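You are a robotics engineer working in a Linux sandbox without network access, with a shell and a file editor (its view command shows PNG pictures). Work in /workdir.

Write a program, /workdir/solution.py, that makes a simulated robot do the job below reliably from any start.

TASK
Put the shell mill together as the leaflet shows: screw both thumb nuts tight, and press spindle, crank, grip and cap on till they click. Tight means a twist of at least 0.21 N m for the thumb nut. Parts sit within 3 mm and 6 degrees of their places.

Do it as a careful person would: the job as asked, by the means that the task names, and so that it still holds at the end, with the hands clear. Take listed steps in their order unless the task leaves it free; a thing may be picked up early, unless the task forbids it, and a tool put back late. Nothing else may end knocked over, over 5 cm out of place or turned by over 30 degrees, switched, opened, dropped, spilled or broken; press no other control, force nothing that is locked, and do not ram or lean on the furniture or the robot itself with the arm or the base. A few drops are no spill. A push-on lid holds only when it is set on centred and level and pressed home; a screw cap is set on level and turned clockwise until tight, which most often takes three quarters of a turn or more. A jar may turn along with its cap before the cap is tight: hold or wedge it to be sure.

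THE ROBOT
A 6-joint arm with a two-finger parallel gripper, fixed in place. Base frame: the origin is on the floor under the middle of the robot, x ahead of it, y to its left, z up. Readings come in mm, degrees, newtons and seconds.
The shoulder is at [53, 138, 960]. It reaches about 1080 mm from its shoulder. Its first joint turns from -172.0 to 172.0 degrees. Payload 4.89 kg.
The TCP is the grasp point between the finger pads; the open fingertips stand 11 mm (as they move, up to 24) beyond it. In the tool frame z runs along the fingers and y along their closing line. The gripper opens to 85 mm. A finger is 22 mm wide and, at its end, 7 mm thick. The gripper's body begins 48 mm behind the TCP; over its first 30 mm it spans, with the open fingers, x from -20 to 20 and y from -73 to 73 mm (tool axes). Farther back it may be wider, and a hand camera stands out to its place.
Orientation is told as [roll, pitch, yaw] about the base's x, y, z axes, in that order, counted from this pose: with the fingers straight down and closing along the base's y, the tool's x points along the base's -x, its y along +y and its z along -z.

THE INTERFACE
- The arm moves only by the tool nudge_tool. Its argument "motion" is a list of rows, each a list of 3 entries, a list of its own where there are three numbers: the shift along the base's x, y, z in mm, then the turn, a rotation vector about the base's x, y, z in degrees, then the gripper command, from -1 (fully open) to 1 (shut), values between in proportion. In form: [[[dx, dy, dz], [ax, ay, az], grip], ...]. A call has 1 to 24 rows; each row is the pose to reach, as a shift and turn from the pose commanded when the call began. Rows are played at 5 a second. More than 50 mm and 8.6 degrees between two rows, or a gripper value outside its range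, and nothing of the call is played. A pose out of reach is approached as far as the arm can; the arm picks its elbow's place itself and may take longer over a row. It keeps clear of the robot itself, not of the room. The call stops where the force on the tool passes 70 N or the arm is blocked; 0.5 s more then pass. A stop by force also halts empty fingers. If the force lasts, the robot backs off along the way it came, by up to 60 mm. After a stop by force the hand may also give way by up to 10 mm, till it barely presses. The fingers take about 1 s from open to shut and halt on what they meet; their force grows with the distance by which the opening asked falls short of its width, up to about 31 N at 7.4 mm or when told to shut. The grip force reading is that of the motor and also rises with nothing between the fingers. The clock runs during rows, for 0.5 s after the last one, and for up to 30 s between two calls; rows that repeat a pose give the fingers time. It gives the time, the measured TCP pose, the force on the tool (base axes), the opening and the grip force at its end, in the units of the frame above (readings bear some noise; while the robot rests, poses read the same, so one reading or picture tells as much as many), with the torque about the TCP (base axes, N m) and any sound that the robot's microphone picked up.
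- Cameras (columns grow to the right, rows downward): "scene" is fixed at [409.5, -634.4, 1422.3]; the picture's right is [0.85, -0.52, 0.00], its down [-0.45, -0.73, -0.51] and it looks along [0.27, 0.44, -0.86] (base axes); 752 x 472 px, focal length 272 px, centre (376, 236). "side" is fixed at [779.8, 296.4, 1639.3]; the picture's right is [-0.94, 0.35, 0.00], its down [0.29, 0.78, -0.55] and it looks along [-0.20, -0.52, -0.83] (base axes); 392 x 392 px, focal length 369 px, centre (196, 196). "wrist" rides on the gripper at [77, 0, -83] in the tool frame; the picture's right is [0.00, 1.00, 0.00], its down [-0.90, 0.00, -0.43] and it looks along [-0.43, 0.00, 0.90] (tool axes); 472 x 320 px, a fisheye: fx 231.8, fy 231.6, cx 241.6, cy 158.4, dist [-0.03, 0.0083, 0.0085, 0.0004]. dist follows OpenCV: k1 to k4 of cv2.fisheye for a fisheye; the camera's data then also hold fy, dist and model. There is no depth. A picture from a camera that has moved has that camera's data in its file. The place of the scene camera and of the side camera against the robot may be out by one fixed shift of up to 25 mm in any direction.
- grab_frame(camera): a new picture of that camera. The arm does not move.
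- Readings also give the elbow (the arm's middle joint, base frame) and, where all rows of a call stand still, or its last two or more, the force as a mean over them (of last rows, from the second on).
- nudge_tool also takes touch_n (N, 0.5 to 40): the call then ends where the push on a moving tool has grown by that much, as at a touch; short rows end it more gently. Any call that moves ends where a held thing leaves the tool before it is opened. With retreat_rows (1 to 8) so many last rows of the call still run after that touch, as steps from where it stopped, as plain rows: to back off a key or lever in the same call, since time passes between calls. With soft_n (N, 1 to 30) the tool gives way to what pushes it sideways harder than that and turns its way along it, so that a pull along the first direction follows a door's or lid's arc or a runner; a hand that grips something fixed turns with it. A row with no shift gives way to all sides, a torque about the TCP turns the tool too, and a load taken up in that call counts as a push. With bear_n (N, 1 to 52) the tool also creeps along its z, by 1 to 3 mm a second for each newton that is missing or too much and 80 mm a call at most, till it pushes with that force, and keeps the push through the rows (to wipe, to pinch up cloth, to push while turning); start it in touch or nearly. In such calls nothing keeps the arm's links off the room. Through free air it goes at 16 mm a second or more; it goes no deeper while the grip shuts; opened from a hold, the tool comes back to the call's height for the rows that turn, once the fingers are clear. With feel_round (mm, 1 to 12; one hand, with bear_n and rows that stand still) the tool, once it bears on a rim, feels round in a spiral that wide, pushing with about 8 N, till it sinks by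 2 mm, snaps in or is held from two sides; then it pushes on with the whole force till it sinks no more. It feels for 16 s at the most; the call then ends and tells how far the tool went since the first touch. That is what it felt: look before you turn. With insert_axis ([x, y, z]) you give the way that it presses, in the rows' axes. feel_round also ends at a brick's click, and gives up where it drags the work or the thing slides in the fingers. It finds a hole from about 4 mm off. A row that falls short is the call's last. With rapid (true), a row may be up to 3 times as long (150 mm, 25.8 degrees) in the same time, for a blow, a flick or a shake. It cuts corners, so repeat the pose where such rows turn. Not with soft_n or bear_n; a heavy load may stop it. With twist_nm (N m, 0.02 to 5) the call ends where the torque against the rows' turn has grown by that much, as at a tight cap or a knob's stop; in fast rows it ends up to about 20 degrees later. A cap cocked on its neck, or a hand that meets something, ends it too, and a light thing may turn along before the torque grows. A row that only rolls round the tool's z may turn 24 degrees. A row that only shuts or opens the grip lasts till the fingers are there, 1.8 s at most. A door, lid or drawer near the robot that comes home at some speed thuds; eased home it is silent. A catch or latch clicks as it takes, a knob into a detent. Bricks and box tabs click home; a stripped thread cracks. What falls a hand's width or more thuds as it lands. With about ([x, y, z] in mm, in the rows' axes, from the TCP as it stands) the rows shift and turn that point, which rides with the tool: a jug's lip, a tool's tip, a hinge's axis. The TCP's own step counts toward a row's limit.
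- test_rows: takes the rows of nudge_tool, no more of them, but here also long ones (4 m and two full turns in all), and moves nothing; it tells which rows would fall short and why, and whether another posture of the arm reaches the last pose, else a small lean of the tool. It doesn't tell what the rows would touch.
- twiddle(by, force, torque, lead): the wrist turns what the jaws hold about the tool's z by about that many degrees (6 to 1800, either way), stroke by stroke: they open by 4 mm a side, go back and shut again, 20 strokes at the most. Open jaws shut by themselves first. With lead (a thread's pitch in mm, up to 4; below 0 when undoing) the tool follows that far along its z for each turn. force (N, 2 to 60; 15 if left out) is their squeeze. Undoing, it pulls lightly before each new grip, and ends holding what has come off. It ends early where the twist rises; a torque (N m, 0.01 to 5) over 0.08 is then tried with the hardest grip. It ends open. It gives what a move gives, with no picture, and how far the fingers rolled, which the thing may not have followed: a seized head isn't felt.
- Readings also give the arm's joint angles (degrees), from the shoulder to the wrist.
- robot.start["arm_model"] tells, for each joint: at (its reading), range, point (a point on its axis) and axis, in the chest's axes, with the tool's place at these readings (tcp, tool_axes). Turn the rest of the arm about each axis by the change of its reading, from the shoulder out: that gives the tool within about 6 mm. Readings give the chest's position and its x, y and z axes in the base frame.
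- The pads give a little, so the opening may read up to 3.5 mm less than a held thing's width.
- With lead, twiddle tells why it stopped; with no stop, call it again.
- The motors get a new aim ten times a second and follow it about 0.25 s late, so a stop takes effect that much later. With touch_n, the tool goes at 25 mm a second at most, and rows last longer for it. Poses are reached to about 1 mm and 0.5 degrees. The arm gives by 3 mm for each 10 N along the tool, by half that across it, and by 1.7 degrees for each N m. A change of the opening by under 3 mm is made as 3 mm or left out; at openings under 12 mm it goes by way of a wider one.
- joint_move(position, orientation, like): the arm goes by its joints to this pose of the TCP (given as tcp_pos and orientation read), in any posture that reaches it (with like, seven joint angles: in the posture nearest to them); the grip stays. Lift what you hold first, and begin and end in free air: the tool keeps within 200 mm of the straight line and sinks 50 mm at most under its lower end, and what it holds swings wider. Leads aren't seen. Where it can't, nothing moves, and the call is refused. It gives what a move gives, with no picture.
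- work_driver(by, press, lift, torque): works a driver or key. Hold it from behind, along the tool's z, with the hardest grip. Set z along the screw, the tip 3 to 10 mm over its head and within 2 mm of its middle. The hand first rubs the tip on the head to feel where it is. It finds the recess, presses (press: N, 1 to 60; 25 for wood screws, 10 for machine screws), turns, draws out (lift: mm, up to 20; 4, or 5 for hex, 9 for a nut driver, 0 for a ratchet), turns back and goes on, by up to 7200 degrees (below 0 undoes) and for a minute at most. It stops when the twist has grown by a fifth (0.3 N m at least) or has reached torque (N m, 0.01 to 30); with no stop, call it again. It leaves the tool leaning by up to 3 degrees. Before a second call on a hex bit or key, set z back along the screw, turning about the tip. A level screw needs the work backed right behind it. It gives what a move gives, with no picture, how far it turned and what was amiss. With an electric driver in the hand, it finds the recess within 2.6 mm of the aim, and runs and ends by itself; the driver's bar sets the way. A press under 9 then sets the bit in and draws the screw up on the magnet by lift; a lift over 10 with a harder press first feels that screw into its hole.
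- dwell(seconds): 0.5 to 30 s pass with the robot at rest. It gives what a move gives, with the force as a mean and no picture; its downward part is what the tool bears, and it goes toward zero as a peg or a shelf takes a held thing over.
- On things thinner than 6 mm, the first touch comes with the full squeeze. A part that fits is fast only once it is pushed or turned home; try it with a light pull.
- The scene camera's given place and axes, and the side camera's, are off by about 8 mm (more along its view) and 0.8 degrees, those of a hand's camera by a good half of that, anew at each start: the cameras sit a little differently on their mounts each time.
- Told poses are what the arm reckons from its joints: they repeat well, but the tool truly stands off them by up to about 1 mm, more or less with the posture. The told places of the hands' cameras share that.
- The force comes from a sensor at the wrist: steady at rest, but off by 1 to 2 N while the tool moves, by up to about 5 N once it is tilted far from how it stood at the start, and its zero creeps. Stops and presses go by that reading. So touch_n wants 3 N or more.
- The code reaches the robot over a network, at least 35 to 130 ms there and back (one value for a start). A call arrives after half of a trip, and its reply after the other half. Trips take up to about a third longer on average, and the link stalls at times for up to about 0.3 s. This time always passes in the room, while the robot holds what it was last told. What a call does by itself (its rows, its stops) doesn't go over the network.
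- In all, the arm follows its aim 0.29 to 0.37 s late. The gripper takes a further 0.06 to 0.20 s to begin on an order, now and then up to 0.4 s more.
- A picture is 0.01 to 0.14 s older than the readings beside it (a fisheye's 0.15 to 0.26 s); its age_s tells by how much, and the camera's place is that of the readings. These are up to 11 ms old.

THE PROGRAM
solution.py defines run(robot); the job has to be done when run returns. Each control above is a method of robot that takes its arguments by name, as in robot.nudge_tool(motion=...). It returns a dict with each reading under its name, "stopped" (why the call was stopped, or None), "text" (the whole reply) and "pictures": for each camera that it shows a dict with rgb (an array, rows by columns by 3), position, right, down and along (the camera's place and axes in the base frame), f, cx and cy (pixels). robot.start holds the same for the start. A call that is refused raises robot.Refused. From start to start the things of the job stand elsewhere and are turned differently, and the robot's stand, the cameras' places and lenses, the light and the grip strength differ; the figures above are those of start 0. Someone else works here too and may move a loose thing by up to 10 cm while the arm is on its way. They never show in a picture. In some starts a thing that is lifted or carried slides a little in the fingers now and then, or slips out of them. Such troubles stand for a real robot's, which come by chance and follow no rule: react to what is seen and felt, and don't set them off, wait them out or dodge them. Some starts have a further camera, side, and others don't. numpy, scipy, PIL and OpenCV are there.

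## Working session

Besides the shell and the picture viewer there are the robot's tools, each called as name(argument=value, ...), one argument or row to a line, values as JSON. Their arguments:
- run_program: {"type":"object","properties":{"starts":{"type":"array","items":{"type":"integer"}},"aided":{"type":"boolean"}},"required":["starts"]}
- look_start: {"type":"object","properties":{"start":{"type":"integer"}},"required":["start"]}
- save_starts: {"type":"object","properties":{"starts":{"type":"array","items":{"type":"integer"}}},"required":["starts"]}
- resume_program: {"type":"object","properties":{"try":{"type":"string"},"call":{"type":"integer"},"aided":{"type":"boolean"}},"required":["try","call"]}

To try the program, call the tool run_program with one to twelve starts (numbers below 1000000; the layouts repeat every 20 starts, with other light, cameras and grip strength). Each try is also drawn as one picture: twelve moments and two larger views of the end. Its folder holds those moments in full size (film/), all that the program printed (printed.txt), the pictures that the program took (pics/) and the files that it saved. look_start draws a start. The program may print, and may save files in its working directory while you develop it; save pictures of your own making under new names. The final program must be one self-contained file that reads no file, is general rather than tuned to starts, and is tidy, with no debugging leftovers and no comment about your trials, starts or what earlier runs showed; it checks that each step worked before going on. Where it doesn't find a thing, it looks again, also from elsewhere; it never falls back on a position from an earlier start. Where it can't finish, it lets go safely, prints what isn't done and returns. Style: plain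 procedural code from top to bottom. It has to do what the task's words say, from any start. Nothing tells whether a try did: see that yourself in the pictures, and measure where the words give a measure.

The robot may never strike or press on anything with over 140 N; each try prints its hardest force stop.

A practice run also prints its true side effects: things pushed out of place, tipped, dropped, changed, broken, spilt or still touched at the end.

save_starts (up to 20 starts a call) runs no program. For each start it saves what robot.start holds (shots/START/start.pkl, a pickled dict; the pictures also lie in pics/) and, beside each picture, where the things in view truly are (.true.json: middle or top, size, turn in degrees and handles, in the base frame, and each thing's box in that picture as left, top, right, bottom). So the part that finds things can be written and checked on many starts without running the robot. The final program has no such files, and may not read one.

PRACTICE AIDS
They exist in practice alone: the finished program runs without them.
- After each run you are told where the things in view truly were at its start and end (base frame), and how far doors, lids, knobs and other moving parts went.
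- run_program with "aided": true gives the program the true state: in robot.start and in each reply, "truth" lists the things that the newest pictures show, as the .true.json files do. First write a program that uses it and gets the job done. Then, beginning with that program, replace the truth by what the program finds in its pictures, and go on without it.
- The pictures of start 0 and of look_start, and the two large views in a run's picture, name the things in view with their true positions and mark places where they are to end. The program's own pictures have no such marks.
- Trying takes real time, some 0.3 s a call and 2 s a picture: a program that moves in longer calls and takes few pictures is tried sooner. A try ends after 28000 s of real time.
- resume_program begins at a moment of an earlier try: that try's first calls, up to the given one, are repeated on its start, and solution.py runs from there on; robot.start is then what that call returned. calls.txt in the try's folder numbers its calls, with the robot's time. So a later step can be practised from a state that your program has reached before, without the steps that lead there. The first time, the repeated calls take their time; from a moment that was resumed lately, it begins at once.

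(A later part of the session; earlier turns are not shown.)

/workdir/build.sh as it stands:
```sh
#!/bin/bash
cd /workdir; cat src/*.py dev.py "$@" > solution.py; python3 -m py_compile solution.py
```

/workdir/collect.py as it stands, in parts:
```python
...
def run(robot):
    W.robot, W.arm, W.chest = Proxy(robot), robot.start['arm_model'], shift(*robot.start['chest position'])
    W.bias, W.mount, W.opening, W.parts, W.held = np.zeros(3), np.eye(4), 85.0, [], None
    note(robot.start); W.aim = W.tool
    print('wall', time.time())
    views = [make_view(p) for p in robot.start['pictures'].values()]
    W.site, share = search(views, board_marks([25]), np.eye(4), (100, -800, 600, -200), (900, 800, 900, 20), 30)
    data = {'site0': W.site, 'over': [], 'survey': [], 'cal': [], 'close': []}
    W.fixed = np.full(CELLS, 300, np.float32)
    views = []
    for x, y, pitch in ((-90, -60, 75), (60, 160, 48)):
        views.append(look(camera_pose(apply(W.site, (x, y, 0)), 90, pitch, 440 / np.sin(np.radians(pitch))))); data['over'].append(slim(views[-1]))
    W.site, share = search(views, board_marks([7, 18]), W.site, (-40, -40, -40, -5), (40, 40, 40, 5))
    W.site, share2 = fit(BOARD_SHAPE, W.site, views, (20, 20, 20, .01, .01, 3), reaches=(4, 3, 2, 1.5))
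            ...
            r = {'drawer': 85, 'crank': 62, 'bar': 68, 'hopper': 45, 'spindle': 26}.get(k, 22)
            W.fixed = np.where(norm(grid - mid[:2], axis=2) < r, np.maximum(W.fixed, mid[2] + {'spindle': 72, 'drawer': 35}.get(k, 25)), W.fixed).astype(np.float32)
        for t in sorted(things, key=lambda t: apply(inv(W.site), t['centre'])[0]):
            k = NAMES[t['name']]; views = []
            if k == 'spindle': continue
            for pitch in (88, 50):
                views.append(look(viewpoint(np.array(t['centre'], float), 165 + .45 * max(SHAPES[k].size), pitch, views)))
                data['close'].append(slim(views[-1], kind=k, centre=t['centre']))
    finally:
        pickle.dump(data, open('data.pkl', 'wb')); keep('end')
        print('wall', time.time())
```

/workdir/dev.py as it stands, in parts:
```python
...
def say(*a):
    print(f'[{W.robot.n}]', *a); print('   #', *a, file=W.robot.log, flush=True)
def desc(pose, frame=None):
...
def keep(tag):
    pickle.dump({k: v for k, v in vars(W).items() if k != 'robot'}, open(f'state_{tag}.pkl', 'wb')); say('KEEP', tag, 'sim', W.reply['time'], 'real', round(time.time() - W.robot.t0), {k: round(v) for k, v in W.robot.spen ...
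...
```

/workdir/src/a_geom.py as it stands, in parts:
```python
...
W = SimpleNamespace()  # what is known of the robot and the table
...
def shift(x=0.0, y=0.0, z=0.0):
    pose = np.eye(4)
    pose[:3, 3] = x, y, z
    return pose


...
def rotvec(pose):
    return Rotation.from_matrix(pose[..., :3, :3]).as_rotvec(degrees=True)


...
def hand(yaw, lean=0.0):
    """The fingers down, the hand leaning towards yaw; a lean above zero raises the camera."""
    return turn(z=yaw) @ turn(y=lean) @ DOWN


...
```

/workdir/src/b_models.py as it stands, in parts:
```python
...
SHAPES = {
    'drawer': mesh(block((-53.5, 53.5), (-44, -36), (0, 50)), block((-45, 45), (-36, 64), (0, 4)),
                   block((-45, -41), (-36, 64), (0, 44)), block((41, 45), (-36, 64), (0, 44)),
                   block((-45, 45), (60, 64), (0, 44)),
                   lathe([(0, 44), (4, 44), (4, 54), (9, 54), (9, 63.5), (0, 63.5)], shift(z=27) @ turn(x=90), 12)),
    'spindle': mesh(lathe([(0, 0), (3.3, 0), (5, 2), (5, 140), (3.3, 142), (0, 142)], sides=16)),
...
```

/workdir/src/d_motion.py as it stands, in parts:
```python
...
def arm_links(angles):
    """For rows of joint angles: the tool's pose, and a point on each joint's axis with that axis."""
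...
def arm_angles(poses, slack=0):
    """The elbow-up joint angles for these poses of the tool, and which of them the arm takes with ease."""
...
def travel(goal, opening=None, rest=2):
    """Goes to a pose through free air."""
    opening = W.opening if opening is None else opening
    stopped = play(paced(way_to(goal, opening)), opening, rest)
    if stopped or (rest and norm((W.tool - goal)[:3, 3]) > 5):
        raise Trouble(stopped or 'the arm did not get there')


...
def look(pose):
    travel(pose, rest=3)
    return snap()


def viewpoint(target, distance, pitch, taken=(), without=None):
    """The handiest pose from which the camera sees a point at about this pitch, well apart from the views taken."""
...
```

run_program(
  starts=[20,21,22,23,24,25,26,27,28,29],
  aided=true,
)

```text
start 20: the program ran to its end; ended at 156 s after 93 calls; force stops 0; side effects: none; picture: runs/016_start20/film.png
truly, at the start (base frame, mm): mill drawer middle [698.0, 65.0, 775.0], turned -24.0 degrees; coil spring middle [531.0, -45.0, 756.0], turned -64.0 degrees; cone burr middle [493.0, -138.0, 764.0], turned 164.0 degrees; ring burr middle [891.0, -71.0, 751.0], turned 67.0 degrees; red hopper middle [460.0, -382.0, 773.0], turned -135.0 degrees; bridge bar middle [210.0, -409.0, 752.0], turned -62.0 degrees; blue spacer middle [355.0, -536.0, 762.0], turned 47.0 degrees; mill spindle middle [679.0, -184.0, 821.0], turned -135.0 degrees; thumb nut middle [432.0, -459.0, 757.0], turned -161.0 degrees; thumb nut middle [259.0, -284.0, 757.0], turned -122.0 degrees; crank arm middle [345.0, -265.0, 761.0], turned -87.0 degrees; crank grip middle [306.0, -396.0, 764.0], turned -146.0 degrees; spindle cap middle [818.0, -12.0, 749.0], turned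 119.0 degrees
truly, at the end (base frame, mm): mill drawer middle [698.0, 65.0, 775.0], turned -24.0 degrees; coil spring middle [531.0, -45.0, 756.0], turned -64.0 degrees; cone burr middle [493.0, -138.0, 764.0], turned 164.0 degrees; ring burr middle [891.0, -71.0, 751.0], turned 67.0 degrees; red hopper middle [460.0, -382.0, 773.0], turned -135.0 degrees; bridge bar middle [210.0, -409.0, 752.0], turned -62.0 degrees; blue spacer middle [355.0, -536.0, 762.0], turned 47.0 degrees; mill spindle middle [679.0, -184.0, 821.0], turned -135.0 degrees; thumb nut middle [432.0, -459.0, 757.0], turned -161.0 degrees; thumb nut middle [259.0, -284.0, 757.0], turned -122.0 degrees; crank arm middle [345.0, -265.0, 761.0], turned -87.0 degrees; crank grip middle [306.0, -396.0, 764.0], turned -146.0 degrees; spindle cap middle [818.0, -12.0, 749.0], turned 119.0 degrees; white board middle [516.0, -219.0, 759.0], turned -135.0 degrees; mill box middle [552.0, -255.0, 839.0], turned -135.0 degrees; straining cloth middle [296.0, -722.0, 760.0], its own corners [[312.0, -658.0, 741.0], [230.0, -718.0, 741.0], [256.0, -794.0, 741.0], [405.0, -695.0, 741.0]], 29% lying open
wall 1798331958.9098296
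[4] board [ 546.82 -257.12  744.04] -134.6495717793678 0.7741935483870968 0.7615927699028809 mill [-2.2  0.8  0.6] ax [-0.  0.] tilt 0.0 yaw -0.0 0.7546876878905879 [[552.0, -255.0, 839.0]]
[4] leaf [  0.4 301.7 -21.9] ax [ 0. -0.] tilt 0.0 yaw -6.5 0.8589743589743589 0.6753288400640622
[45] cal 0.7159132260529238 [-4.9  2.2  6. ] ax [-0.  0.] tilt 0.0 yaw -0.2 [ 0.89  0.85 -1.9 ] [-0.28  0.29  0.28] [ 0.16 -0.74  0.01]
[93] KEEP end sim 156.3 real 175 {'nudge_tool': 99, 'grab_frame': 66}
wall 1798332133.7855926

start 21: the program crashed; ended at 140 s after 82 calls; force stops 0; side effects: none; picture: runs/016_start21/film.png
truly, at the start (base frame, mm): mill drawer middle [661.0, -111.0, 772.0], turned -23.0 degrees; coil spring middle [378.0, -187.0, 756.0], turned 75.0 degrees; cone burr middle [438.0, -174.0, 764.0], turned -63.0 degrees; ring burr middle [496.0, -55.0, 761.0], turned -95.0 degrees; red hopper middle [298.0, -576.0, 773.0], turned 70.0 degrees; bridge bar middle [240.0, -474.0, 755.0], turned -135.0 degrees; blue spacer middle [158.0, -661.0, 749.0], turned 132.0 degrees; mill spindle middle [537.0, -325.0, 821.0], turned -135.0 degrees; thumb nut middle [144.0, -634.0, 747.0], turned 51.0 degrees; thumb nut middle [188.0, -557.0, 757.0], turned -152.0 degrees; crank arm middle [156.0, -373.0, 756.0], turned -86.0 degrees; crank grip middle [110.0, -568.0, 764.0], turned 140.0 degrees; spindle cap middle [360.0, -282.0, 758.0], turned 74.0 degrees; mill box middle [410.0, -396.0, 839.0], turned -135.0 degrees; white board middle [375.0, -361.0, 759.0], turned -135.0 degrees
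truly, at the end (base frame, mm): mill drawer middle [661.0, -111.0, 772.0], turned -23.0 degrees; coil spring middle [378.0, -187.0, 756.0], turned 75.0 degrees; cone burr middle [438.0, -174.0, 764.0], turned -63.0 degrees; ring burr middle [496.0, -55.0, 761.0], turned -95.0 degrees; red hopper middle [298.0, -576.0, 773.0], turned 70.0 degrees; bridge bar middle [240.0, -474.0, 755.0], turned -135.0 degrees; blue spacer middle [158.0, -661.0, 749.0], turned 132.0 degrees; mill spindle middle [537.0, -325.0, 821.0], turned -135.0 degrees; thumb nut middle [144.0, -634.0, 747.0], turned 51.0 degrees; thumb nut middle [188.0, -557.0, 757.0], turned -152.0 degrees; crank arm middle [156.0, -373.0, 756.0], turned -86.0 degrees; crank grip middle [110.0, -568.0, 764.0], turned 140.0 degrees; spindle cap middle [360.0, -282.0, 758.0], turned 74.0 degrees; straining cloth middle [154.0, -863.0, 760.0], its own corners [[171.0, -800.0, 741.0], [89.0, -860.0, 741.0], [114.0, -935.0, 741.0], [264.0, -837.0, 741.0]], 29% lying open; mill box middle [410.0, -396.0, 839.0], turned -135.0 degrees; white board middle [375.0, -361.0, 759.0], turned -135.0 degrees
wall 1798331957.1636333
[4] board [ 410.22 -396.27  746.54] -135.23720547410497 0.8064516129032258 0.7277137498397461 mill [-0.5 -1.   2.1] ax [-0.  0.] tilt 0.0 yaw -0.2 0.7390468972768138 [[410.0, -396.0, 839.0]]
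[4] leaf [ -5.  288.8 -18.8] ax [ 0. -0.] tilt 0.0 yaw -3.3 0.8205128205128205 0.5931606726241058
[45] cal 0.7182108117382786 [-0.7  1.   4. ] ax [-0.  0.] tilt 0.0 yaw -0.1 [-1.51  1.81 -1.64] [-0.06  0.08  0.06] [ 0.95 -0.09  0.09]
[82] KEEP end sim 139.7 real 159 {'nudge_tool': 91, 'grab_frame': 58}
wall 1798332116.069133
Traceback (most recent call last):
  File "solution.py", line 834, in run
    views.append(look(viewpoint(np.array(t['centre'], float), 165 + .45 * max(SHAPES[k].size), pitch, views)))
                 ~~~~^^^^^^^^^^^^^^^^^^^^^^^^^^^^^^^^^^^^^^^^^^^^^^^^^^^^^^^^^^^^^^^^^^^^^^^^^^^^^^^^^^^^^^^^
  File "solution.py", line 555, in look
    travel(pose, rest=3)
    ~~~~~~^^^^^^^^^^^^^^
  File "solution.py", line 527, in travel
    raise Trouble(stopped or 'the arm did not get there')
<run_path>.Trouble: out of reach

start 22: the program ran to its end; ended at 158 s after 93 calls; force stops 0; side effects: none; picture: runs/016_start22/film.png
truly, at the start (base frame, mm): mill drawer middle [699.0, -251.0, 775.0], turned -136.0 degrees; coil spring middle [801.0, -396.0, 746.0], turned -24.0 degrees; cone burr middle [532.0, -253.0, 764.0], turned 67.0 degrees; ring burr middle [441.0, -321.0, 761.0], turned 127.0 degrees; red hopper middle [443.0, -680.0, 773.0], turned 35.0 degrees; bridge bar middle [245.0, -708.0, 755.0], turned 128.0 degrees; blue spacer middle [341.0, -642.0, 762.0], turned -58.0 degrees; mill spindle middle [643.0, -431.0, 821.0], turned -135.0 degrees; thumb nut middle [388.0, -612.0, 757.0], turned 100.0 degrees; thumb nut middle [318.0, -782.0, 757.0], turned -59.0 degrees; crank arm middle [287.0, -494.0, 761.0], turned -100.0 degrees; crank grip middle [178.0, -590.0, 764.0], turned -13.0 degrees; spindle cap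 middle [842.0, -274.0, 749.0], turned -41.0 degrees
truly, at the end (base frame, mm): mill drawer middle [699.0, -251.0, 775.0], turned -136.0 degrees; coil spring middle [801.0, -396.0, 746.0], turned -24.0 degrees; cone burr middle [532.0, -253.0, 764.0], turned 67.0 degrees; ring burr middle [441.0, -321.0, 761.0], turned 127.0 degrees; red hopper middle [443.0, -680.0, 773.0], turned 35.0 degrees; bridge bar middle [245.0, -708.0, 755.0], turned 128.0 degrees; blue spacer middle [341.0, -642.0, 762.0], turned -58.0 degrees; mill spindle middle [643.0, -431.0, 821.0], turned -135.0 degrees; thumb nut middle [388.0, -612.0, 757.0], turned 100.0 degrees; thumb nut middle [318.0, -782.0, 757.0], turned -59.0 degrees; crank arm middle [287.0, -494.0, 761.0], turned -100.0 degrees; crank grip middle [178.0, -590.0, 764.0], turned -13.0 degrees; spindle cap middle [842.0, -274.0, 749.0], turned -41.0 degrees; straining cloth middle [260.0, -969.0, 760.0], its own corners [[277.0, -906.0, 741.0], [195.0, -966.0, 741.0], [221.0, -1041.0, 741.0], [370.0, -943.0, 741.0]], 29% lying open; mill box middle [516.0, -502.0, 839.0], turned -135.0 degrees; white board middle [481.0, -467.0, 759.0], turned -135.0 degrees
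wall 1798331957.580482
[4] board [ 513.37 -499.26  750.37] -135.16365413687737 0.7338709677419355 0.6833152252832425 mill [ 2.2 -0.5  3.7] ax [-0. -0.] tilt 0.0 yaw -0.0 0.6742888248038014 [[516.0, -502.0, 839.0]]
[4] leaf [-24.3 283.2 -24.1] ax [ 0. -0.] tilt 0.0 yaw -2.6 0.8076923076923077 0.6953631155673384
[45] cal 0.7388409063074083 [ 1.4  4.3 -0.5] ax [-0. -0.] tilt 0.0 yaw -0.0 [0.35 0.3  6.49] [-0.06 -0.01  0.02] [-0.49 -0.76  0.  ]
[93] KEEP end sim 158.1 real 179 {'nudge_tool': 101, 'grab_frame': 69}
wall 1798332136.9769108

start 23: the program ran to its end; ended at 155 s after 93 calls; force stops 0; side effects: none; picture: runs/016_start23/film.png
truly, at the start (base frame, mm): mill drawer middle [685.0, -13.0, 772.0], turned -143.0 degrees; coil spring middle [334.0, -187.0, 746.0], turned -45.0 degrees; cone burr middle [799.0, -157.0, 754.0], turned 163.0 degrees; ring burr middle [675.0, -187.0, 761.0], turned -135.0 degrees; red hopper middle [335.0, -488.0, 773.0], turned 35.0 degrees; bridge bar middle [311.0, -403.0, 755.0], turned -135.0 degrees; blue spacer middle [156.0, -530.0, 749.0], turned 132.0 degrees; mill spindle middle [608.0, -255.0, 821.0], turned -135.0 degrees; thumb nut middle [210.0, -555.0, 747.0], turned 62.0 degrees; thumb nut middle [233.0, -295.0, 753.0], turned -124.0 degrees; crank arm middle [235.0, -389.0, 761.0], turned -139.0 degrees; crank grip middle [155.0, -432.0, 764.0], turned -39.0 degrees; spindle cap middle [462.0, -180.0, 758.0], turned -50.0 degrees; straining cloth middle [225.0, -793.0, 760.0], its own corners [[241.0, -729.0, 741.0], [159.0, -789.0, 741.0], [185.0, -864.0, 741.0], [334.0, -766.0, 741.0]], 29% lying open; mill box middle [481.0, -325.0, 839.0], turned -135.0 degrees; white board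 middle [445.0, -290.0, 759.0], turned -135.0 degrees
truly, at the end (base frame, mm): mill drawer middle [685.0, -13.0, 772.0], turned -143.0 degrees; coil spring middle [334.0, -187.0, 746.0], turned -45.0 degrees; cone burr middle [799.0, -157.0, 754.0], turned 163.0 degrees; ring burr middle [675.0, -187.0, 761.0], turned -135.0 degrees; red hopper middle [335.0, -488.0, 773.0], turned 35.0 degrees; bridge bar middle [311.0, -403.0, 755.0], turned -135.0 degrees; blue spacer middle [156.0, -530.0, 749.0], turned 132.0 degrees; mill spindle middle [608.0, -255.0, 821.0], turned -135.0 degrees; thumb nut middle [210.0, -555.0, 747.0], turned 62.0 degrees; thumb nut middle [233.0, -295.0, 753.0], turned -124.0 degrees; crank arm middle [235.0, -389.0, 761.0], turned -139.0 degrees; crank grip middle [155.0, -432.0, 764.0], turned -39.0 degrees; spindle cap middle [462.0, -180.0, 758.0], turned -50.0 degrees; straining cloth middle [225.0, -793.0, 760.0], its own corners [[241.0, -729.0, 741.0], [159.0, -789.0, 741.0], [185.0, -864.0, 741.0], [334.0, -766.0, 741.0]], 29% lying open; mill box middle [481.0, -325.0, 839.0], turned -135.0 degrees; white board middle [445.0, -290.0, 759.0], turned -135.0 degrees
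wall 1798331997.0516331
[4] board [ 477.49 -329.81  745.78] -134.93067606521902 0.8225806451612904 0.7775876715584351 mill [-1.5  0.2  1. ] ax [-0.  0.] tilt 0.0 yaw 0.1 0.7662774696928819 [[481.0, -325.0, 839.0]]
[4] leaf [-12.8 286.2 -21.2] ax [ 0. -0.] tilt 0.0 yaw -7.1 0.8333333333333334 0.6850165099868465
[45] cal 0.744998991054104 [-5.5 -0.1  4.5] ax [-0.  0.] tilt 0.0 yaw 0.1 [ 1.31 -1.33 -2.07] [-0.24  0.38  0.04] [ 0.42 -0.68  0.11]
[93] KEEP end sim 155.3 real 165 {'nudge_tool': 96, 'grab_frame': 61}
wall 1798332161.6396544

start 24: the program ran to its end; ended at 155 s after 93 calls; force stops 0; side effects: none; picture: runs/016_start24/film.png
truly, at the start (base frame, mm): mill drawer middle [757.0, 69.0, 772.0], turned 94.0 degrees; coil spring middle [482.0, -165.0, 756.0], turned 30.0 degrees; cone burr middle [434.0, -89.0, 760.0], turned 4.0 degrees; ring burr middle [879.0, -60.0, 751.0], turned -128.0 degrees; red hopper middle [478.0, -397.0, 773.0], turned -158.0 degrees; bridge bar middle [382.0, -332.0, 755.0], turned -135.0 degrees; blue spacer middle [419.0, -460.0, 762.0], turned 1.0 degrees; mill spindle middle [679.0, -184.0, 821.0], turned -135.0 degrees; thumb nut middle [328.0, -501.0, 757.0], turned 158.0 degrees; thumb nut middle [278.0, -459.0, 757.0], turned -4.0 degrees; crank arm middle [350.0, -259.0, 761.0], turned 79.0 degrees; crank grip middle [195.0, -350.0, 763.0], turned -161.0 degrees; spindle cap middle [842.0, -22.0, 749.0], turned -33.0 degrees; mill box middle [552.0, -255.0, 839.0], turned -135.0 degrees; white board middle [516.0, -219.0, 759.0], turned -135.0 degrees; shell mill leaflet middle [781.0, -389.0, 873.0], turned -136.0 degrees
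truly, at the end (base frame, mm): mill drawer middle [757.0, 69.0, 772.0], turned 94.0 degrees; coil spring middle [482.0, -165.0, 756.0], turned 30.0 degrees; cone burr middle [434.0, -89.0, 760.0], turned 4.0 degrees; ring burr middle [879.0, -60.0, 751.0], turned -128.0 degrees; red hopper middle [478.0, -397.0, 773.0], turned -158.0 degrees; bridge bar middle [382.0, -332.0, 755.0], turned -135.0 degrees; blue spacer middle [419.0, -460.0, 762.0], turned 1.0 degrees; mill spindle middle [679.0, -184.0, 821.0], turned -135.0 degrees; thumb nut middle [328.0, -501.0, 757.0], turned 158.0 degrees; thumb nut middle [278.0, -459.0, 757.0], turned -4.0 degrees; crank arm middle [350.0, -259.0, 761.0], turned 79.0 degrees; crank grip middle [195.0, -350.0, 763.0], turned -161.0 degrees; spindle cap middle [842.0, -22.0, 749.0], turned -33.0 degrees; straining cloth middle [296.0, -722.0, 760.0], its own corners [[312.0, -658.0, 741.0], [230.0, -718.0, 741.0], [256.0, -794.0, 741.0], [405.0, -695.0, 741.0]], 29% lying open; mill box middle [552.0, -255.0, 839.0], turned -135.0 degrees; white board middle [516.0, -219.0, 759.0], turned -135.0 degrees
wall 1798331918.2014453
[4] board [ 553.58 -252.09  752.83] -134.74999009547685 0.7741935483870968 0.7163755498189701 mill [1.7 0.4 0.9] ax [0. 0.] tilt 0.0 yaw -0.1 0.7008781656115289 [[552.0, -255.0, 839.0]]
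[4] leaf [-65.2 272.1 -22. ] ax [-0. -0.] tilt 0.0 yaw -1.2 0.8333333333333334 0.6195920709168583
[45] cal 0.7268661012818455 [ 3.  -0.1 -3.1] ax [0. 0.] tilt 0.0 yaw -0.1 [ 0.55 -3.46  4.06] [-0.07 -0.21 -0.02] [-0.65 -0.01 -0.02]
[93] KEEP end sim 154.8 real 187 {'nudge_tool': 105, 'grab_frame': 70}
wall 1798332105.6941624

start 25: the program crashed; ended at 148 s after 84 calls; force stops 0; side effects: none; picture: runs/016_start25/film.png
truly, at the start (base frame, mm): mill drawer middle [674.0, -18.0, 773.0], turned 125.0 degrees; coil spring middle [431.0, -94.0, 746.0], turned -147.0 degrees; cone burr middle [399.0, -199.0, 764.0], turned -74.0 degrees; ring burr middle [808.0, -122.0, 751.0], turned -8.0 degrees; red hopper middle [272.0, -596.0, 773.0], turned -24.0 degrees; bridge bar middle [315.0, -385.0, 755.0], turned 40.0 degrees; blue spacer middle [228.0, -415.0, 762.0], turned -33.0 degrees; mill spindle middle [608.0, -255.0, 821.0], turned -135.0 degrees; thumb nut middle [190.0, -526.0, 752.0], turned -39.0 degrees; thumb nut middle [238.0, -496.0, 757.0], turned -18.0 degrees; crank arm middle [272.0, -343.0, 765.0], turned -135.0 degrees; crank grip middle [108.0, -419.0, 760.0], turned 143.0 degrees; spindle cap middle [752.0, -180.0, 758.0], turned 126.0 degrees; mill box middle [481.0, -325.0, 839.0], turned -135.0 degrees; white board middle [445.0, -290.0, 759.0], turned -135.0 degrees
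truly, at the end (base frame, mm): mill drawer middle [674.0, -18.0, 773.0], turned 125.0 degrees; coil spring middle [431.0, -94.0, 746.0], turned -147.0 degrees; cone burr middle [399.0, -199.0, 764.0], turned -74.0 degrees; ring burr middle [808.0, -122.0, 751.0], turned -8.0 degrees; red hopper middle [272.0, -596.0, 773.0], turned -24.0 degrees; bridge bar middle [315.0, -385.0, 755.0], turned 40.0 degrees; blue spacer middle [228.0, -415.0, 762.0], turned -33.0 degrees; mill spindle middle [608.0, -255.0, 821.0], turned -135.0 degrees; thumb nut middle [190.0, -526.0, 752.0], turned -39.0 degrees; thumb nut middle [238.0, -496.0, 757.0], turned -18.0 degrees; crank arm middle [272.0, -343.0, 765.0], turned -135.0 degrees; crank grip middle [108.0, -419.0, 760.0], turned 143.0 degrees; spindle cap middle [752.0, -180.0, 758.0], turned 126.0 degrees; white board middle [445.0, -290.0, 759.0], turned -135.0 degrees; mill box middle [481.0, -325.0, 839.0], turned -135.0 degrees; straining cloth middle [225.0, -793.0, 760.0], its own corners [[241.0, -729.0, 741.0], [159.0, -789.0, 741.0], [185.0, -864.0, 741.0], [334.0, -766.0, 741.0]], 29% lying open
wall 1798331918.1505508
[4] board [ 470.81 -329.55  746.71] -135.06781873491585 0.7661290322580645 0.7486297332199389 mill [-1.5  0.5  0.8] ax [-0.  0.] tilt 0.0 yaw -0.0 0.741286813669614 [[481.0, -325.0, 839.0]]
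[4] leaf [ -5.2 286.8 -22.8] ax [ 0. -0.] tilt 0.0 yaw 7.5 0.8333333333333334 0.6561457089516415
[45] cal 0.7491919135896277 [-10.6   4.6   3.2] ax [-0.  0.] tilt 0.0 yaw 0.1 [4.92 3.03 1.47] [-0.27  0.49  0.09] [ 1.   -0.04  0.17]
[84] KEEP end sim 147.6 real 177 {'nudge_tool': 99, 'grab_frame': 66}
wall 1798332094.742268
Traceback (most recent call last):
  File "solution.py", line 834, in run
    views.append(look(viewpoint(np.array(t['centre'], float), 165 + .45 * max(SHAPES[k].size), pitch, views)))
                 ~~~~^^^^^^^^^^^^^^^^^^^^^^^^^^^^^^^^^^^^^^^^^^^^^^^^^^^^^^^^^^^^^^^^^^^^^^^^^^^^^^^^^^^^^^^^
  File "solution.py", line 555, in look
    travel(pose, rest=3)
    ~~~~~~^^^^^^^^^^^^^^
  File "solution.py", line 527, in travel
    raise Trouble(stopped or 'the arm did not get there')
<run_path>.Trouble: out of reach

start 26: the program ran to its end; ended at 163 s after 93 calls; force stops 0; side effects: none; picture: runs/016_start26/film.png
truly, at the start (base frame, mm): mill drawer middle [699.0, -105.0, 775.0], turned -135.0 degrees; coil spring middle [564.0, -146.0, 756.0], turned 100.0 degrees; cone burr middle [491.0, -233.0, 764.0], turned 63.0 degrees; ring burr middle [763.0, -23.0, 756.0], turned -49.0 degrees; red hopper middle [467.0, -513.0, 773.0], turned -150.0 degrees; bridge bar middle [384.0, -473.0, 755.0], turned 48.0 degrees; blue spacer middle [303.0, -535.0, 762.0], turned -37.0 degrees; mill spindle middle [714.0, -290.0, 821.0], turned -135.0 degrees; thumb nut middle [397.0, -576.0, 757.0], turned -26.0 degrees; thumb nut middle [342.0, -435.0, 757.0], turned 32.0 degrees; crank arm middle [312.0, -359.0, 756.0], turned -153.0 degrees; crank grip middle [416.0, -634.0, 764.0], turned -150.0 degrees; spindle cap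 middle [883.0, -146.0, 749.0], turned -141.0 degrees
truly, at the end (base frame, mm): mill drawer middle [699.0, -105.0, 775.0], turned -135.0 degrees; coil spring middle [564.0, -146.0, 756.0], turned 100.0 degrees; cone burr middle [491.0, -233.0, 764.0], turned 63.0 degrees; ring burr middle [763.0, -23.0, 756.0], turned -49.0 degrees; red hopper middle [467.0, -513.0, 773.0], turned -150.0 degrees; bridge bar middle [384.0, -473.0, 755.0], turned 48.0 degrees; blue spacer middle [303.0, -535.0, 762.0], turned -37.0 degrees; mill spindle middle [714.0, -290.0, 821.0], turned -135.0 degrees; thumb nut middle [397.0, -576.0, 757.0], turned -26.0 degrees; thumb nut middle [342.0, -435.0, 757.0], turned 32.0 degrees; crank arm middle [312.0, -359.0, 756.0], turned -153.0 degrees; crank grip middle [416.0, -634.0, 764.0], turned -150.0 degrees; spindle cap middle [883.0, -146.0, 749.0], turned -141.0 degrees; straining cloth middle [331.0, -828.0, 760.0], its own corners [[347.0, -764.0, 741.0], [265.0, -824.0, 741.0], [291.0, -900.0, 741.0], [440.0, -802.0, 741.0]], 29% lying open; mill box middle [587.0, -361.0, 839.0], turned -135.0 degrees; white board middle [552.0, -325.0, 759.0], turned -135.0 degrees
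wall 1798331920.8667083
[4] board [ 590.9  -363.9   751.35] -135.49357824080366 0.8306451612903226 0.7835149506932553 mill [ 1.3 -1.6  4.2] ax [0. 0.] tilt 0.0 yaw -0.3 0.7313849407996755 [[587.0, -361.0, 839.0]]
[4] leaf [ 25.9 286.6 -14.5] ax [ 0. -0.] tilt 0.0 yaw 9.3 0.8717948717948718 0.612771765537939
[45] cal 0.7522378312951034 [-0.4 -4.1 -1.1] ax [0. 0.] tilt 0.0 yaw 0.2 [ 3.06 -4.05  2.05] [ 0.23 -0.17 -0.38] [ 0.82 -0.44  0.15]
[93] KEEP end sim 163.0 real 192 {'nudge_tool': 113, 'grab_frame': 69}
wall 1798332112.3762536

start 27: the program ran to its end; ended at 161 s after 93 calls; force stops 0; side effects: none; picture: runs/016_start27/film.png
truly, at the start (base frame, mm): mill drawer middle [671.0, -39.0, 775.0], turned -19.0 degrees; coil spring middle [794.0, -207.0, 756.0], turned -147.0 degrees; cone burr middle [756.0, -173.0, 764.0], turned -56.0 degrees; ring burr middle [513.0, -131.0, 761.0], turned 132.0 degrees; red hopper middle [424.0, -488.0, 773.0], turned -135.0 degrees; bridge bar middle [321.0, -658.0, 751.0], turned -40.0 degrees; blue spacer middle [242.0, -479.0, 762.0], turned -115.0 degrees; mill spindle middle [643.0, -290.0, 821.0], turned -135.0 degrees; thumb nut middle [368.0, -574.0, 757.0], turned -5.0 degrees; thumb nut middle [344.0, -519.0, 757.0], turned 117.0 degrees; crank arm middle [310.0, -405.0, 761.0], turned 30.0 degrees; crank grip middle [146.0, -455.0, 760.0], turned 99.0 degrees; spindle cap middle [727.0, -205.0, 758.0], turned 40.0 degrees; mill box middle [516.0, -361.0, 839.0], turned -135.0 degrees; white board middle [481.0, -325.0, 759.0], turned -135.0 degrees; shell mill leaflet middle [776.0, -471.0, 873.0], turned -130.0 degrees
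truly, at the end (base frame, mm): mill drawer middle [671.0, -39.0, 775.0], turned -19.0 degrees; cone burr middle [756.0, -173.0, 764.0], turned -56.0 degrees; ring burr middle [513.0, -131.0, 761.0], turned 132.0 degrees; red hopper middle [424.0, -488.0, 773.0], turned -135.0 degrees; bridge bar middle [321.0, -658.0, 751.0], turned -40.0 degrees; blue spacer middle [242.0, -479.0, 762.0], turned -115.0 degrees; mill spindle middle [643.0, -290.0, 821.0], turned -135.0 degrees; thumb nut middle [368.0, -574.0, 757.0], turned -5.0 degrees; thumb nut middle [344.0, -519.0, 757.0], turned 117.0 degrees; crank arm middle [310.0, -405.0, 761.0], turned 30.0 degrees; crank grip middle [146.0, -455.0, 760.0], turned 99.0 degrees; spindle cap middle [727.0, -205.0, 758.0], turned 40.0 degrees; straining cloth middle [261.0, -828.0, 760.0], its own corners [[277.0, -764.0, 741.0], [195.0, -824.0, 741.0], [221.0, -900.0, 741.0], [370.0, -802.0, 741.0]], 29% lying open; mill box middle [516.0, -361.0, 839.0], turned -135.0 degrees; white board middle [481.0, -325.0, 759.0], turned -135.0 degrees; shell mill leaflet middle [776.0, -471.0, 873.0], turned -130.0 degrees
wall 1798331918.1286354
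[4] board [ 515.63 -365.75  748.52] -134.91800700287274 0.7983870967741935 0.821870929416743 mill [-1.   0.2  0.6] ax [0. 0.] tilt 0.0 yaw 0.1 0.7363096706787162 [[516.0, -361.0, 839.0]]
[4] leaf [-107.4  275.3  -21.3] ax [ 0. -0.] tilt 0.0 yaw 5.3 0.8717948717948718 0.6488965592679676
[45] cal 0.6989315788361503 [-3.6 -2.8  1.4] ax [0. 0.] tilt 0.0 yaw -0.1 [ 1.32 -2.56 -0.61] [0.05 0.16 0.14] [ 0.05 -0.98  0.15]
[93] KEEP end sim 161.1 real 188 {'nudge_tool': 108, 'grab_frame': 68}
wall 1798332105.8752398

start 28: the program ran to its end; ended at 157 s after 93 calls; force stops 0; side effects: none; picture: runs/016_start28/film.png
truly, at the start (base frame, mm): mill drawer middle [617.0, -88.0, 775.0], turned 57.0 degrees; coil spring middle [719.0, -331.0, 746.0], turned 46.0 degrees; cone burr middle [824.0, -229.0, 754.0], turned 3.0 degrees; ring burr middle [423.0, -257.0, 761.0], turned 152.0 degrees; red hopper middle [365.0, -600.0, 773.0], turned 134.0 degrees; bridge bar middle [338.0, -477.0, 755.0], turned 45.0 degrees; blue spacer middle [271.0, -689.0, 752.0], turned 67.0 degrees; mill spindle middle [608.0, -325.0, 821.0], turned -135.0 degrees; thumb nut middle [281.0, -445.0, 757.0], turned 61.0 degrees; thumb nut middle [224.0, -562.0, 757.0], turned -158.0 degrees; crank arm middle [193.0, -396.0, 756.0], turned -104.0 degrees; crank grip middle [287.0, -631.0, 764.0], turned -70.0 degrees; spindle cap middle [780.0, -151.0, 749.0], turned -70.0 degrees; mill box middle [481.0, -396.0, 839.0], turned -135.0 degrees; white board middle [445.0, -361.0, 759.0], turned -135.0 degrees; shell mill leaflet middle [645.0, -649.0, 873.0], turned -144.0 degrees
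truly, at the end (base frame, mm): mill drawer middle [617.0, -88.0, 775.0], turned 57.0 degrees; coil spring middle [719.0, -331.0, 746.0], turned 46.0 degrees; cone burr middle [824.0, -229.0, 754.0], turned 3.0 degrees; ring burr middle [423.0, -257.0, 761.0], turned 152.0 degrees; red hopper middle [365.0, -600.0, 773.0], turned 134.0 degrees; bridge bar middle [338.0, -477.0, 755.0], turned 45.0 degrees; blue spacer middle [271.0, -689.0, 752.0], turned 67.0 degrees; mill spindle middle [608.0, -325.0, 821.0], turned -135.0 degrees; thumb nut middle [281.0, -445.0, 757.0], turned 61.0 degrees; thumb nut middle [224.0, -562.0, 757.0], turned -158.0 degrees; crank arm middle [193.0, -396.0, 756.0], turned -104.0 degrees; crank grip middle [287.0, -631.0, 764.0], turned -70.0 degrees; spindle cap middle [780.0, -151.0, 749.0], turned -70.0 degrees; straining cloth middle [225.0, -863.0, 760.0], its own corners [[241.0, -800.0, 741.0], [159.0, -860.0, 741.0], [185.0, -935.0, 741.0], [334.0, -837.0, 741.0]], 29% lying open; mill box middle [481.0, -396.0, 839.0], turned -135.0 degrees; shell mill leaflet middle [645.0, -649.0, 873.0], turned -144.0 degrees
wall 1798331955.4399035
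[4] board [ 484.31 -393.36  750.6 ] -135.12981088956676 0.7661290322580645 0.7849477290322451 mill [ 2.8 -1.5  3.1] ax [ 0. -0.] tilt 0.0 yaw -0.1 0.7519397075358911 [[481.0, -396.0, 839.0]]
[4] leaf [ 71.4 312.1 -24.6] ax [ 0. -0.] tilt 0.0 yaw -9.5 0.8846153846153846 0.7694291156729035
[45] cal 0.7568773667605815 [ 4.  -0.3 -0.8] ax [ 0. -0.] tilt 0.0 yaw 0.1 [ 1.41 -0.55  2.5 ] [ 0.16 -0.34 -0.29] [ 0.56 -0.51 -0.03]
[93] KEEP end sim 156.8 real 181 {'nudge_tool': 104, 'grab_frame': 67}
wall 1798332136.711008

start 29: the program crashed; ended at 136 s after 78 calls; force stops 0; side effects: none; picture: runs/016_start29/film.png
truly, at the start (base frame, mm): mill drawer middle [629.0, -35.0, 775.0], turned -135.0 degrees; coil spring middle [633.0, -372.0, 746.0], turned -39.0 degrees; cone burr middle [444.0, -106.0, 764.0], turned 78.0 degrees; ring burr middle [787.0, -139.0, 761.0], turned 4.0 degrees; red hopper middle [404.0, -460.0, 773.0], turned -119.0 degrees; bridge bar middle [346.0, -355.0, 755.0], turned -135.0 degrees; blue spacer middle [158.0, -448.0, 749.0], turned -53.0 degrees; mill spindle middle [643.0, -219.0, 821.0], turned -135.0 degrees; thumb nut middle [212.0, -342.0, 757.0], turned 171.0 degrees; thumb nut middle [299.0, -575.0, 747.0], turned 134.0 degrees; crank arm middle [307.0, -308.0, 765.0], turned -135.0 degrees; crank grip middle [232.0, -390.0, 764.0], turned 126.0 degrees; spindle cap middle [503.0, -53.0, 758.0], turned -94.0 degrees; mill box middle [516.0, -290.0, 839.0], turned -135.0 degrees; white board middle [481.0, -255.0, 759.0], turned -135.0 degrees
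truly, at the end (base frame, mm): mill drawer middle [629.0, -35.0, 775.0], turned -135.0 degrees; coil spring middle [633.0, -372.0, 746.0], turned -39.0 degrees; cone burr middle [444.0, -106.0, 764.0], turned 78.0 degrees; ring burr middle [787.0, -139.0, 761.0], turned 4.0 degrees; red hopper middle [404.0, -460.0, 773.0], turned -119.0 degrees; bridge bar middle [346.0, -355.0, 755.0], turned -135.0 degrees; blue spacer middle [158.0, -448.0, 749.0], turned -53.0 degrees; mill spindle middle [643.0, -219.0, 821.0], turned -135.0 degrees; thumb nut middle [212.0, -342.0, 757.0], turned 171.0 degrees; thumb nut middle [299.0, -575.0, 747.0], turned 134.0 degrees; crank arm middle [307.0, -308.0, 765.0], turned -135.0 degrees; crank grip middle [232.0, -390.0, 764.0], turned 126.0 degrees; spindle cap middle [503.0, -53.0, 758.0], turned -94.0 degrees; white board middle [481.0, -255.0, 759.0], turned -135.0 degrees; mill box middle [516.0, -290.0, 839.0], turned -135.0 degrees; straining cloth middle [261.0, -757.0, 760.0], its own corners [[277.0, -694.0, 741.0], [195.0, -754.0, 741.0], [221.0, -829.0, 741.0], [370.0, -731.0, 741.0]], 29% lying open
wall 1798331997.150355
[4] board [ 524.75 -285.43  746.09] -134.8779821483574 0.8306451612903226 0.7532013389057006 mill [ 1.5 -1.6  1.9] ax [0. 0.] tilt 0.0 yaw -0.3 0.7177251042319339 [[516.0, -290.0, 839.0]]
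[4] leaf [ 45.  314.2 -15.9] ax [-0. -0.] tilt 0.0 yaw -5.2 0.8717948717948718 0.5343464873702028
[45] cal 0.7564044960854595 [ 8.1 -2.7  4.4] ax [0. 0.] tilt 0.0 yaw -0.3 [-4.75 -0.39 -3.75] [ 0.01 -0.3  -0.03] [0.72 0.34 0.05]
[78] KEEP end sim 135.9 real 152 {'nudge_tool': 89, 'grab_frame': 55}
wall 1798332148.6755967
Traceback (most recent call last):
  File "solution.py", line 834, in run
    views.append(look(viewpoint(np.array(t['centre'], float), 165 + .45 * max(SHAPES[k].size), pitch, views)))
                 ~~~~^^^^^^^^^^^^^^^^^^^^^^^^^^^^^^^^^^^^^^^^^^^^^^^^^^^^^^^^^^^^^^^^^^^^^^^^^^^^^^^^^^^^^^^^
  File "solution.py", line 555, in look
    travel(pose, rest=3)
    ~~~~~~^^^^^^^^^^^^^^
  File "solution.py", line 527, in travel
    raise Trouble(stopped or 'the arm did not get there')
<run_path>.Trouble: out of reach
```

```bash
cd /workdir; sort -k3 -n /tmp/mem.txt | tail -1; pkill -f "sleep 20"; for s in 21 25 29; do grep -h "out of reach" runs/016_start$s/log.txt | cut -c1-420; done
```

```text
Mem:            3984        1361        2448          13         397        2623
82 nudge_tool 15 {} t 139.7 p [ 340.3 -107.3  138.6] F [-0.6  0.2  0.3] T [-0.06, 0.09, -0.05] w 85.0 0.1 out of reach, approached as far as the arm can: row 11 (row 11: the arm would meet the robot's body; short by 11.0 mm and 6.0 degrees)
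84 nudge_tool 15 {} t 147.6 p [ 322.2 -206.6   99.2] F [-0.4  0.4  0.7] T [0.01, 0.08, -0.02] w 85.2 0.1 out of reach, approached as far as the arm can: row 11 (row 11: the arm would meet the robot's body; short by 8.0 mm and 7.0 degrees)
78 nudge_tool 13 {} t 135.9 p [ 291.8 -189.3  130.4] F [-0.1  1.3 -0.2] T [0.13, 0.15, 0.07] w 85.2 0.1 out of reach, approached as far as the arm can: row 10 (row 10: the arm would meet the robot's body; short by 5.0 mm and 1.0 degrees)
```

```bash
cd /workdir; grep -rh "test_rows" runs/00*/printed.txt runs/00*/log.txt 2>/dev/null | head -3 | cut -c1-400; python3 - <<'E'
s=open('collect.py').read()
s=s.replace("""                views.append(look(viewpoint(np.array(t['centre'], float), 165 + .45 * max(SHAPES[k].size), pitch, views)))
""","""                goal = viewpoint(np.array(t['centre'], float), 165 + .45 * max(SHAPES[k].size), pitch, views)
                try: views.append(look(goal))
                except Trouble: print('FOLD', W.angles, arm_angles([goal])[0], file=W.robot.log); continue
""")
s=s.replace("""    finally:
""","""        travel(W.site @ shift(0, -50, 300) @ hand(90))
        if int(W.robot.start['tcp_pos'][0]) % 2:
          for yaw in range(0, 360, 30):
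            for lean in (-60, -45, -30, -15, 15, 30, 45, 60):
                goal = W.site @ shift(250, -100, 100) @ hand(yaw, lean); a, easy = arm_angles([goal])
                if not easy[0]: continue
                path = arm_links(W.angles + np.outer(np.linspace(0, 1, 7)[1:], a[0] - W.angles))[0]
                r = robot.test_rows(motion=[[(p - W.aim)[:3, 3].tolist(), rotvec(p @ inv(W.aim)).tolist(), -1] for p in path])
                print('TEST', yaw, lean, a[0].round().tolist(), {k: v for k, v in r.items() if k != 'text'}, r['text'], file=W.robot.log)
    finally:
""")
s=s.replace("say(","log(").replace("    print('wall', time.time())\n    views","    views").replace("; keep('end')\n        print('wall', time.time())","; W.robot.log.flush()")
s="def log(*a): print('   #', *a, file=W.robot.log, flush=True)\n"+s
open('collect.py','w').write(s)
s=open('dev.py').read()
s=s.replace("print(f'[{W.robot.n}]', *a); print(","print(")
open('dev.py','w').write(s)
E
./build.sh collect.py
```

```text
(no output)
```

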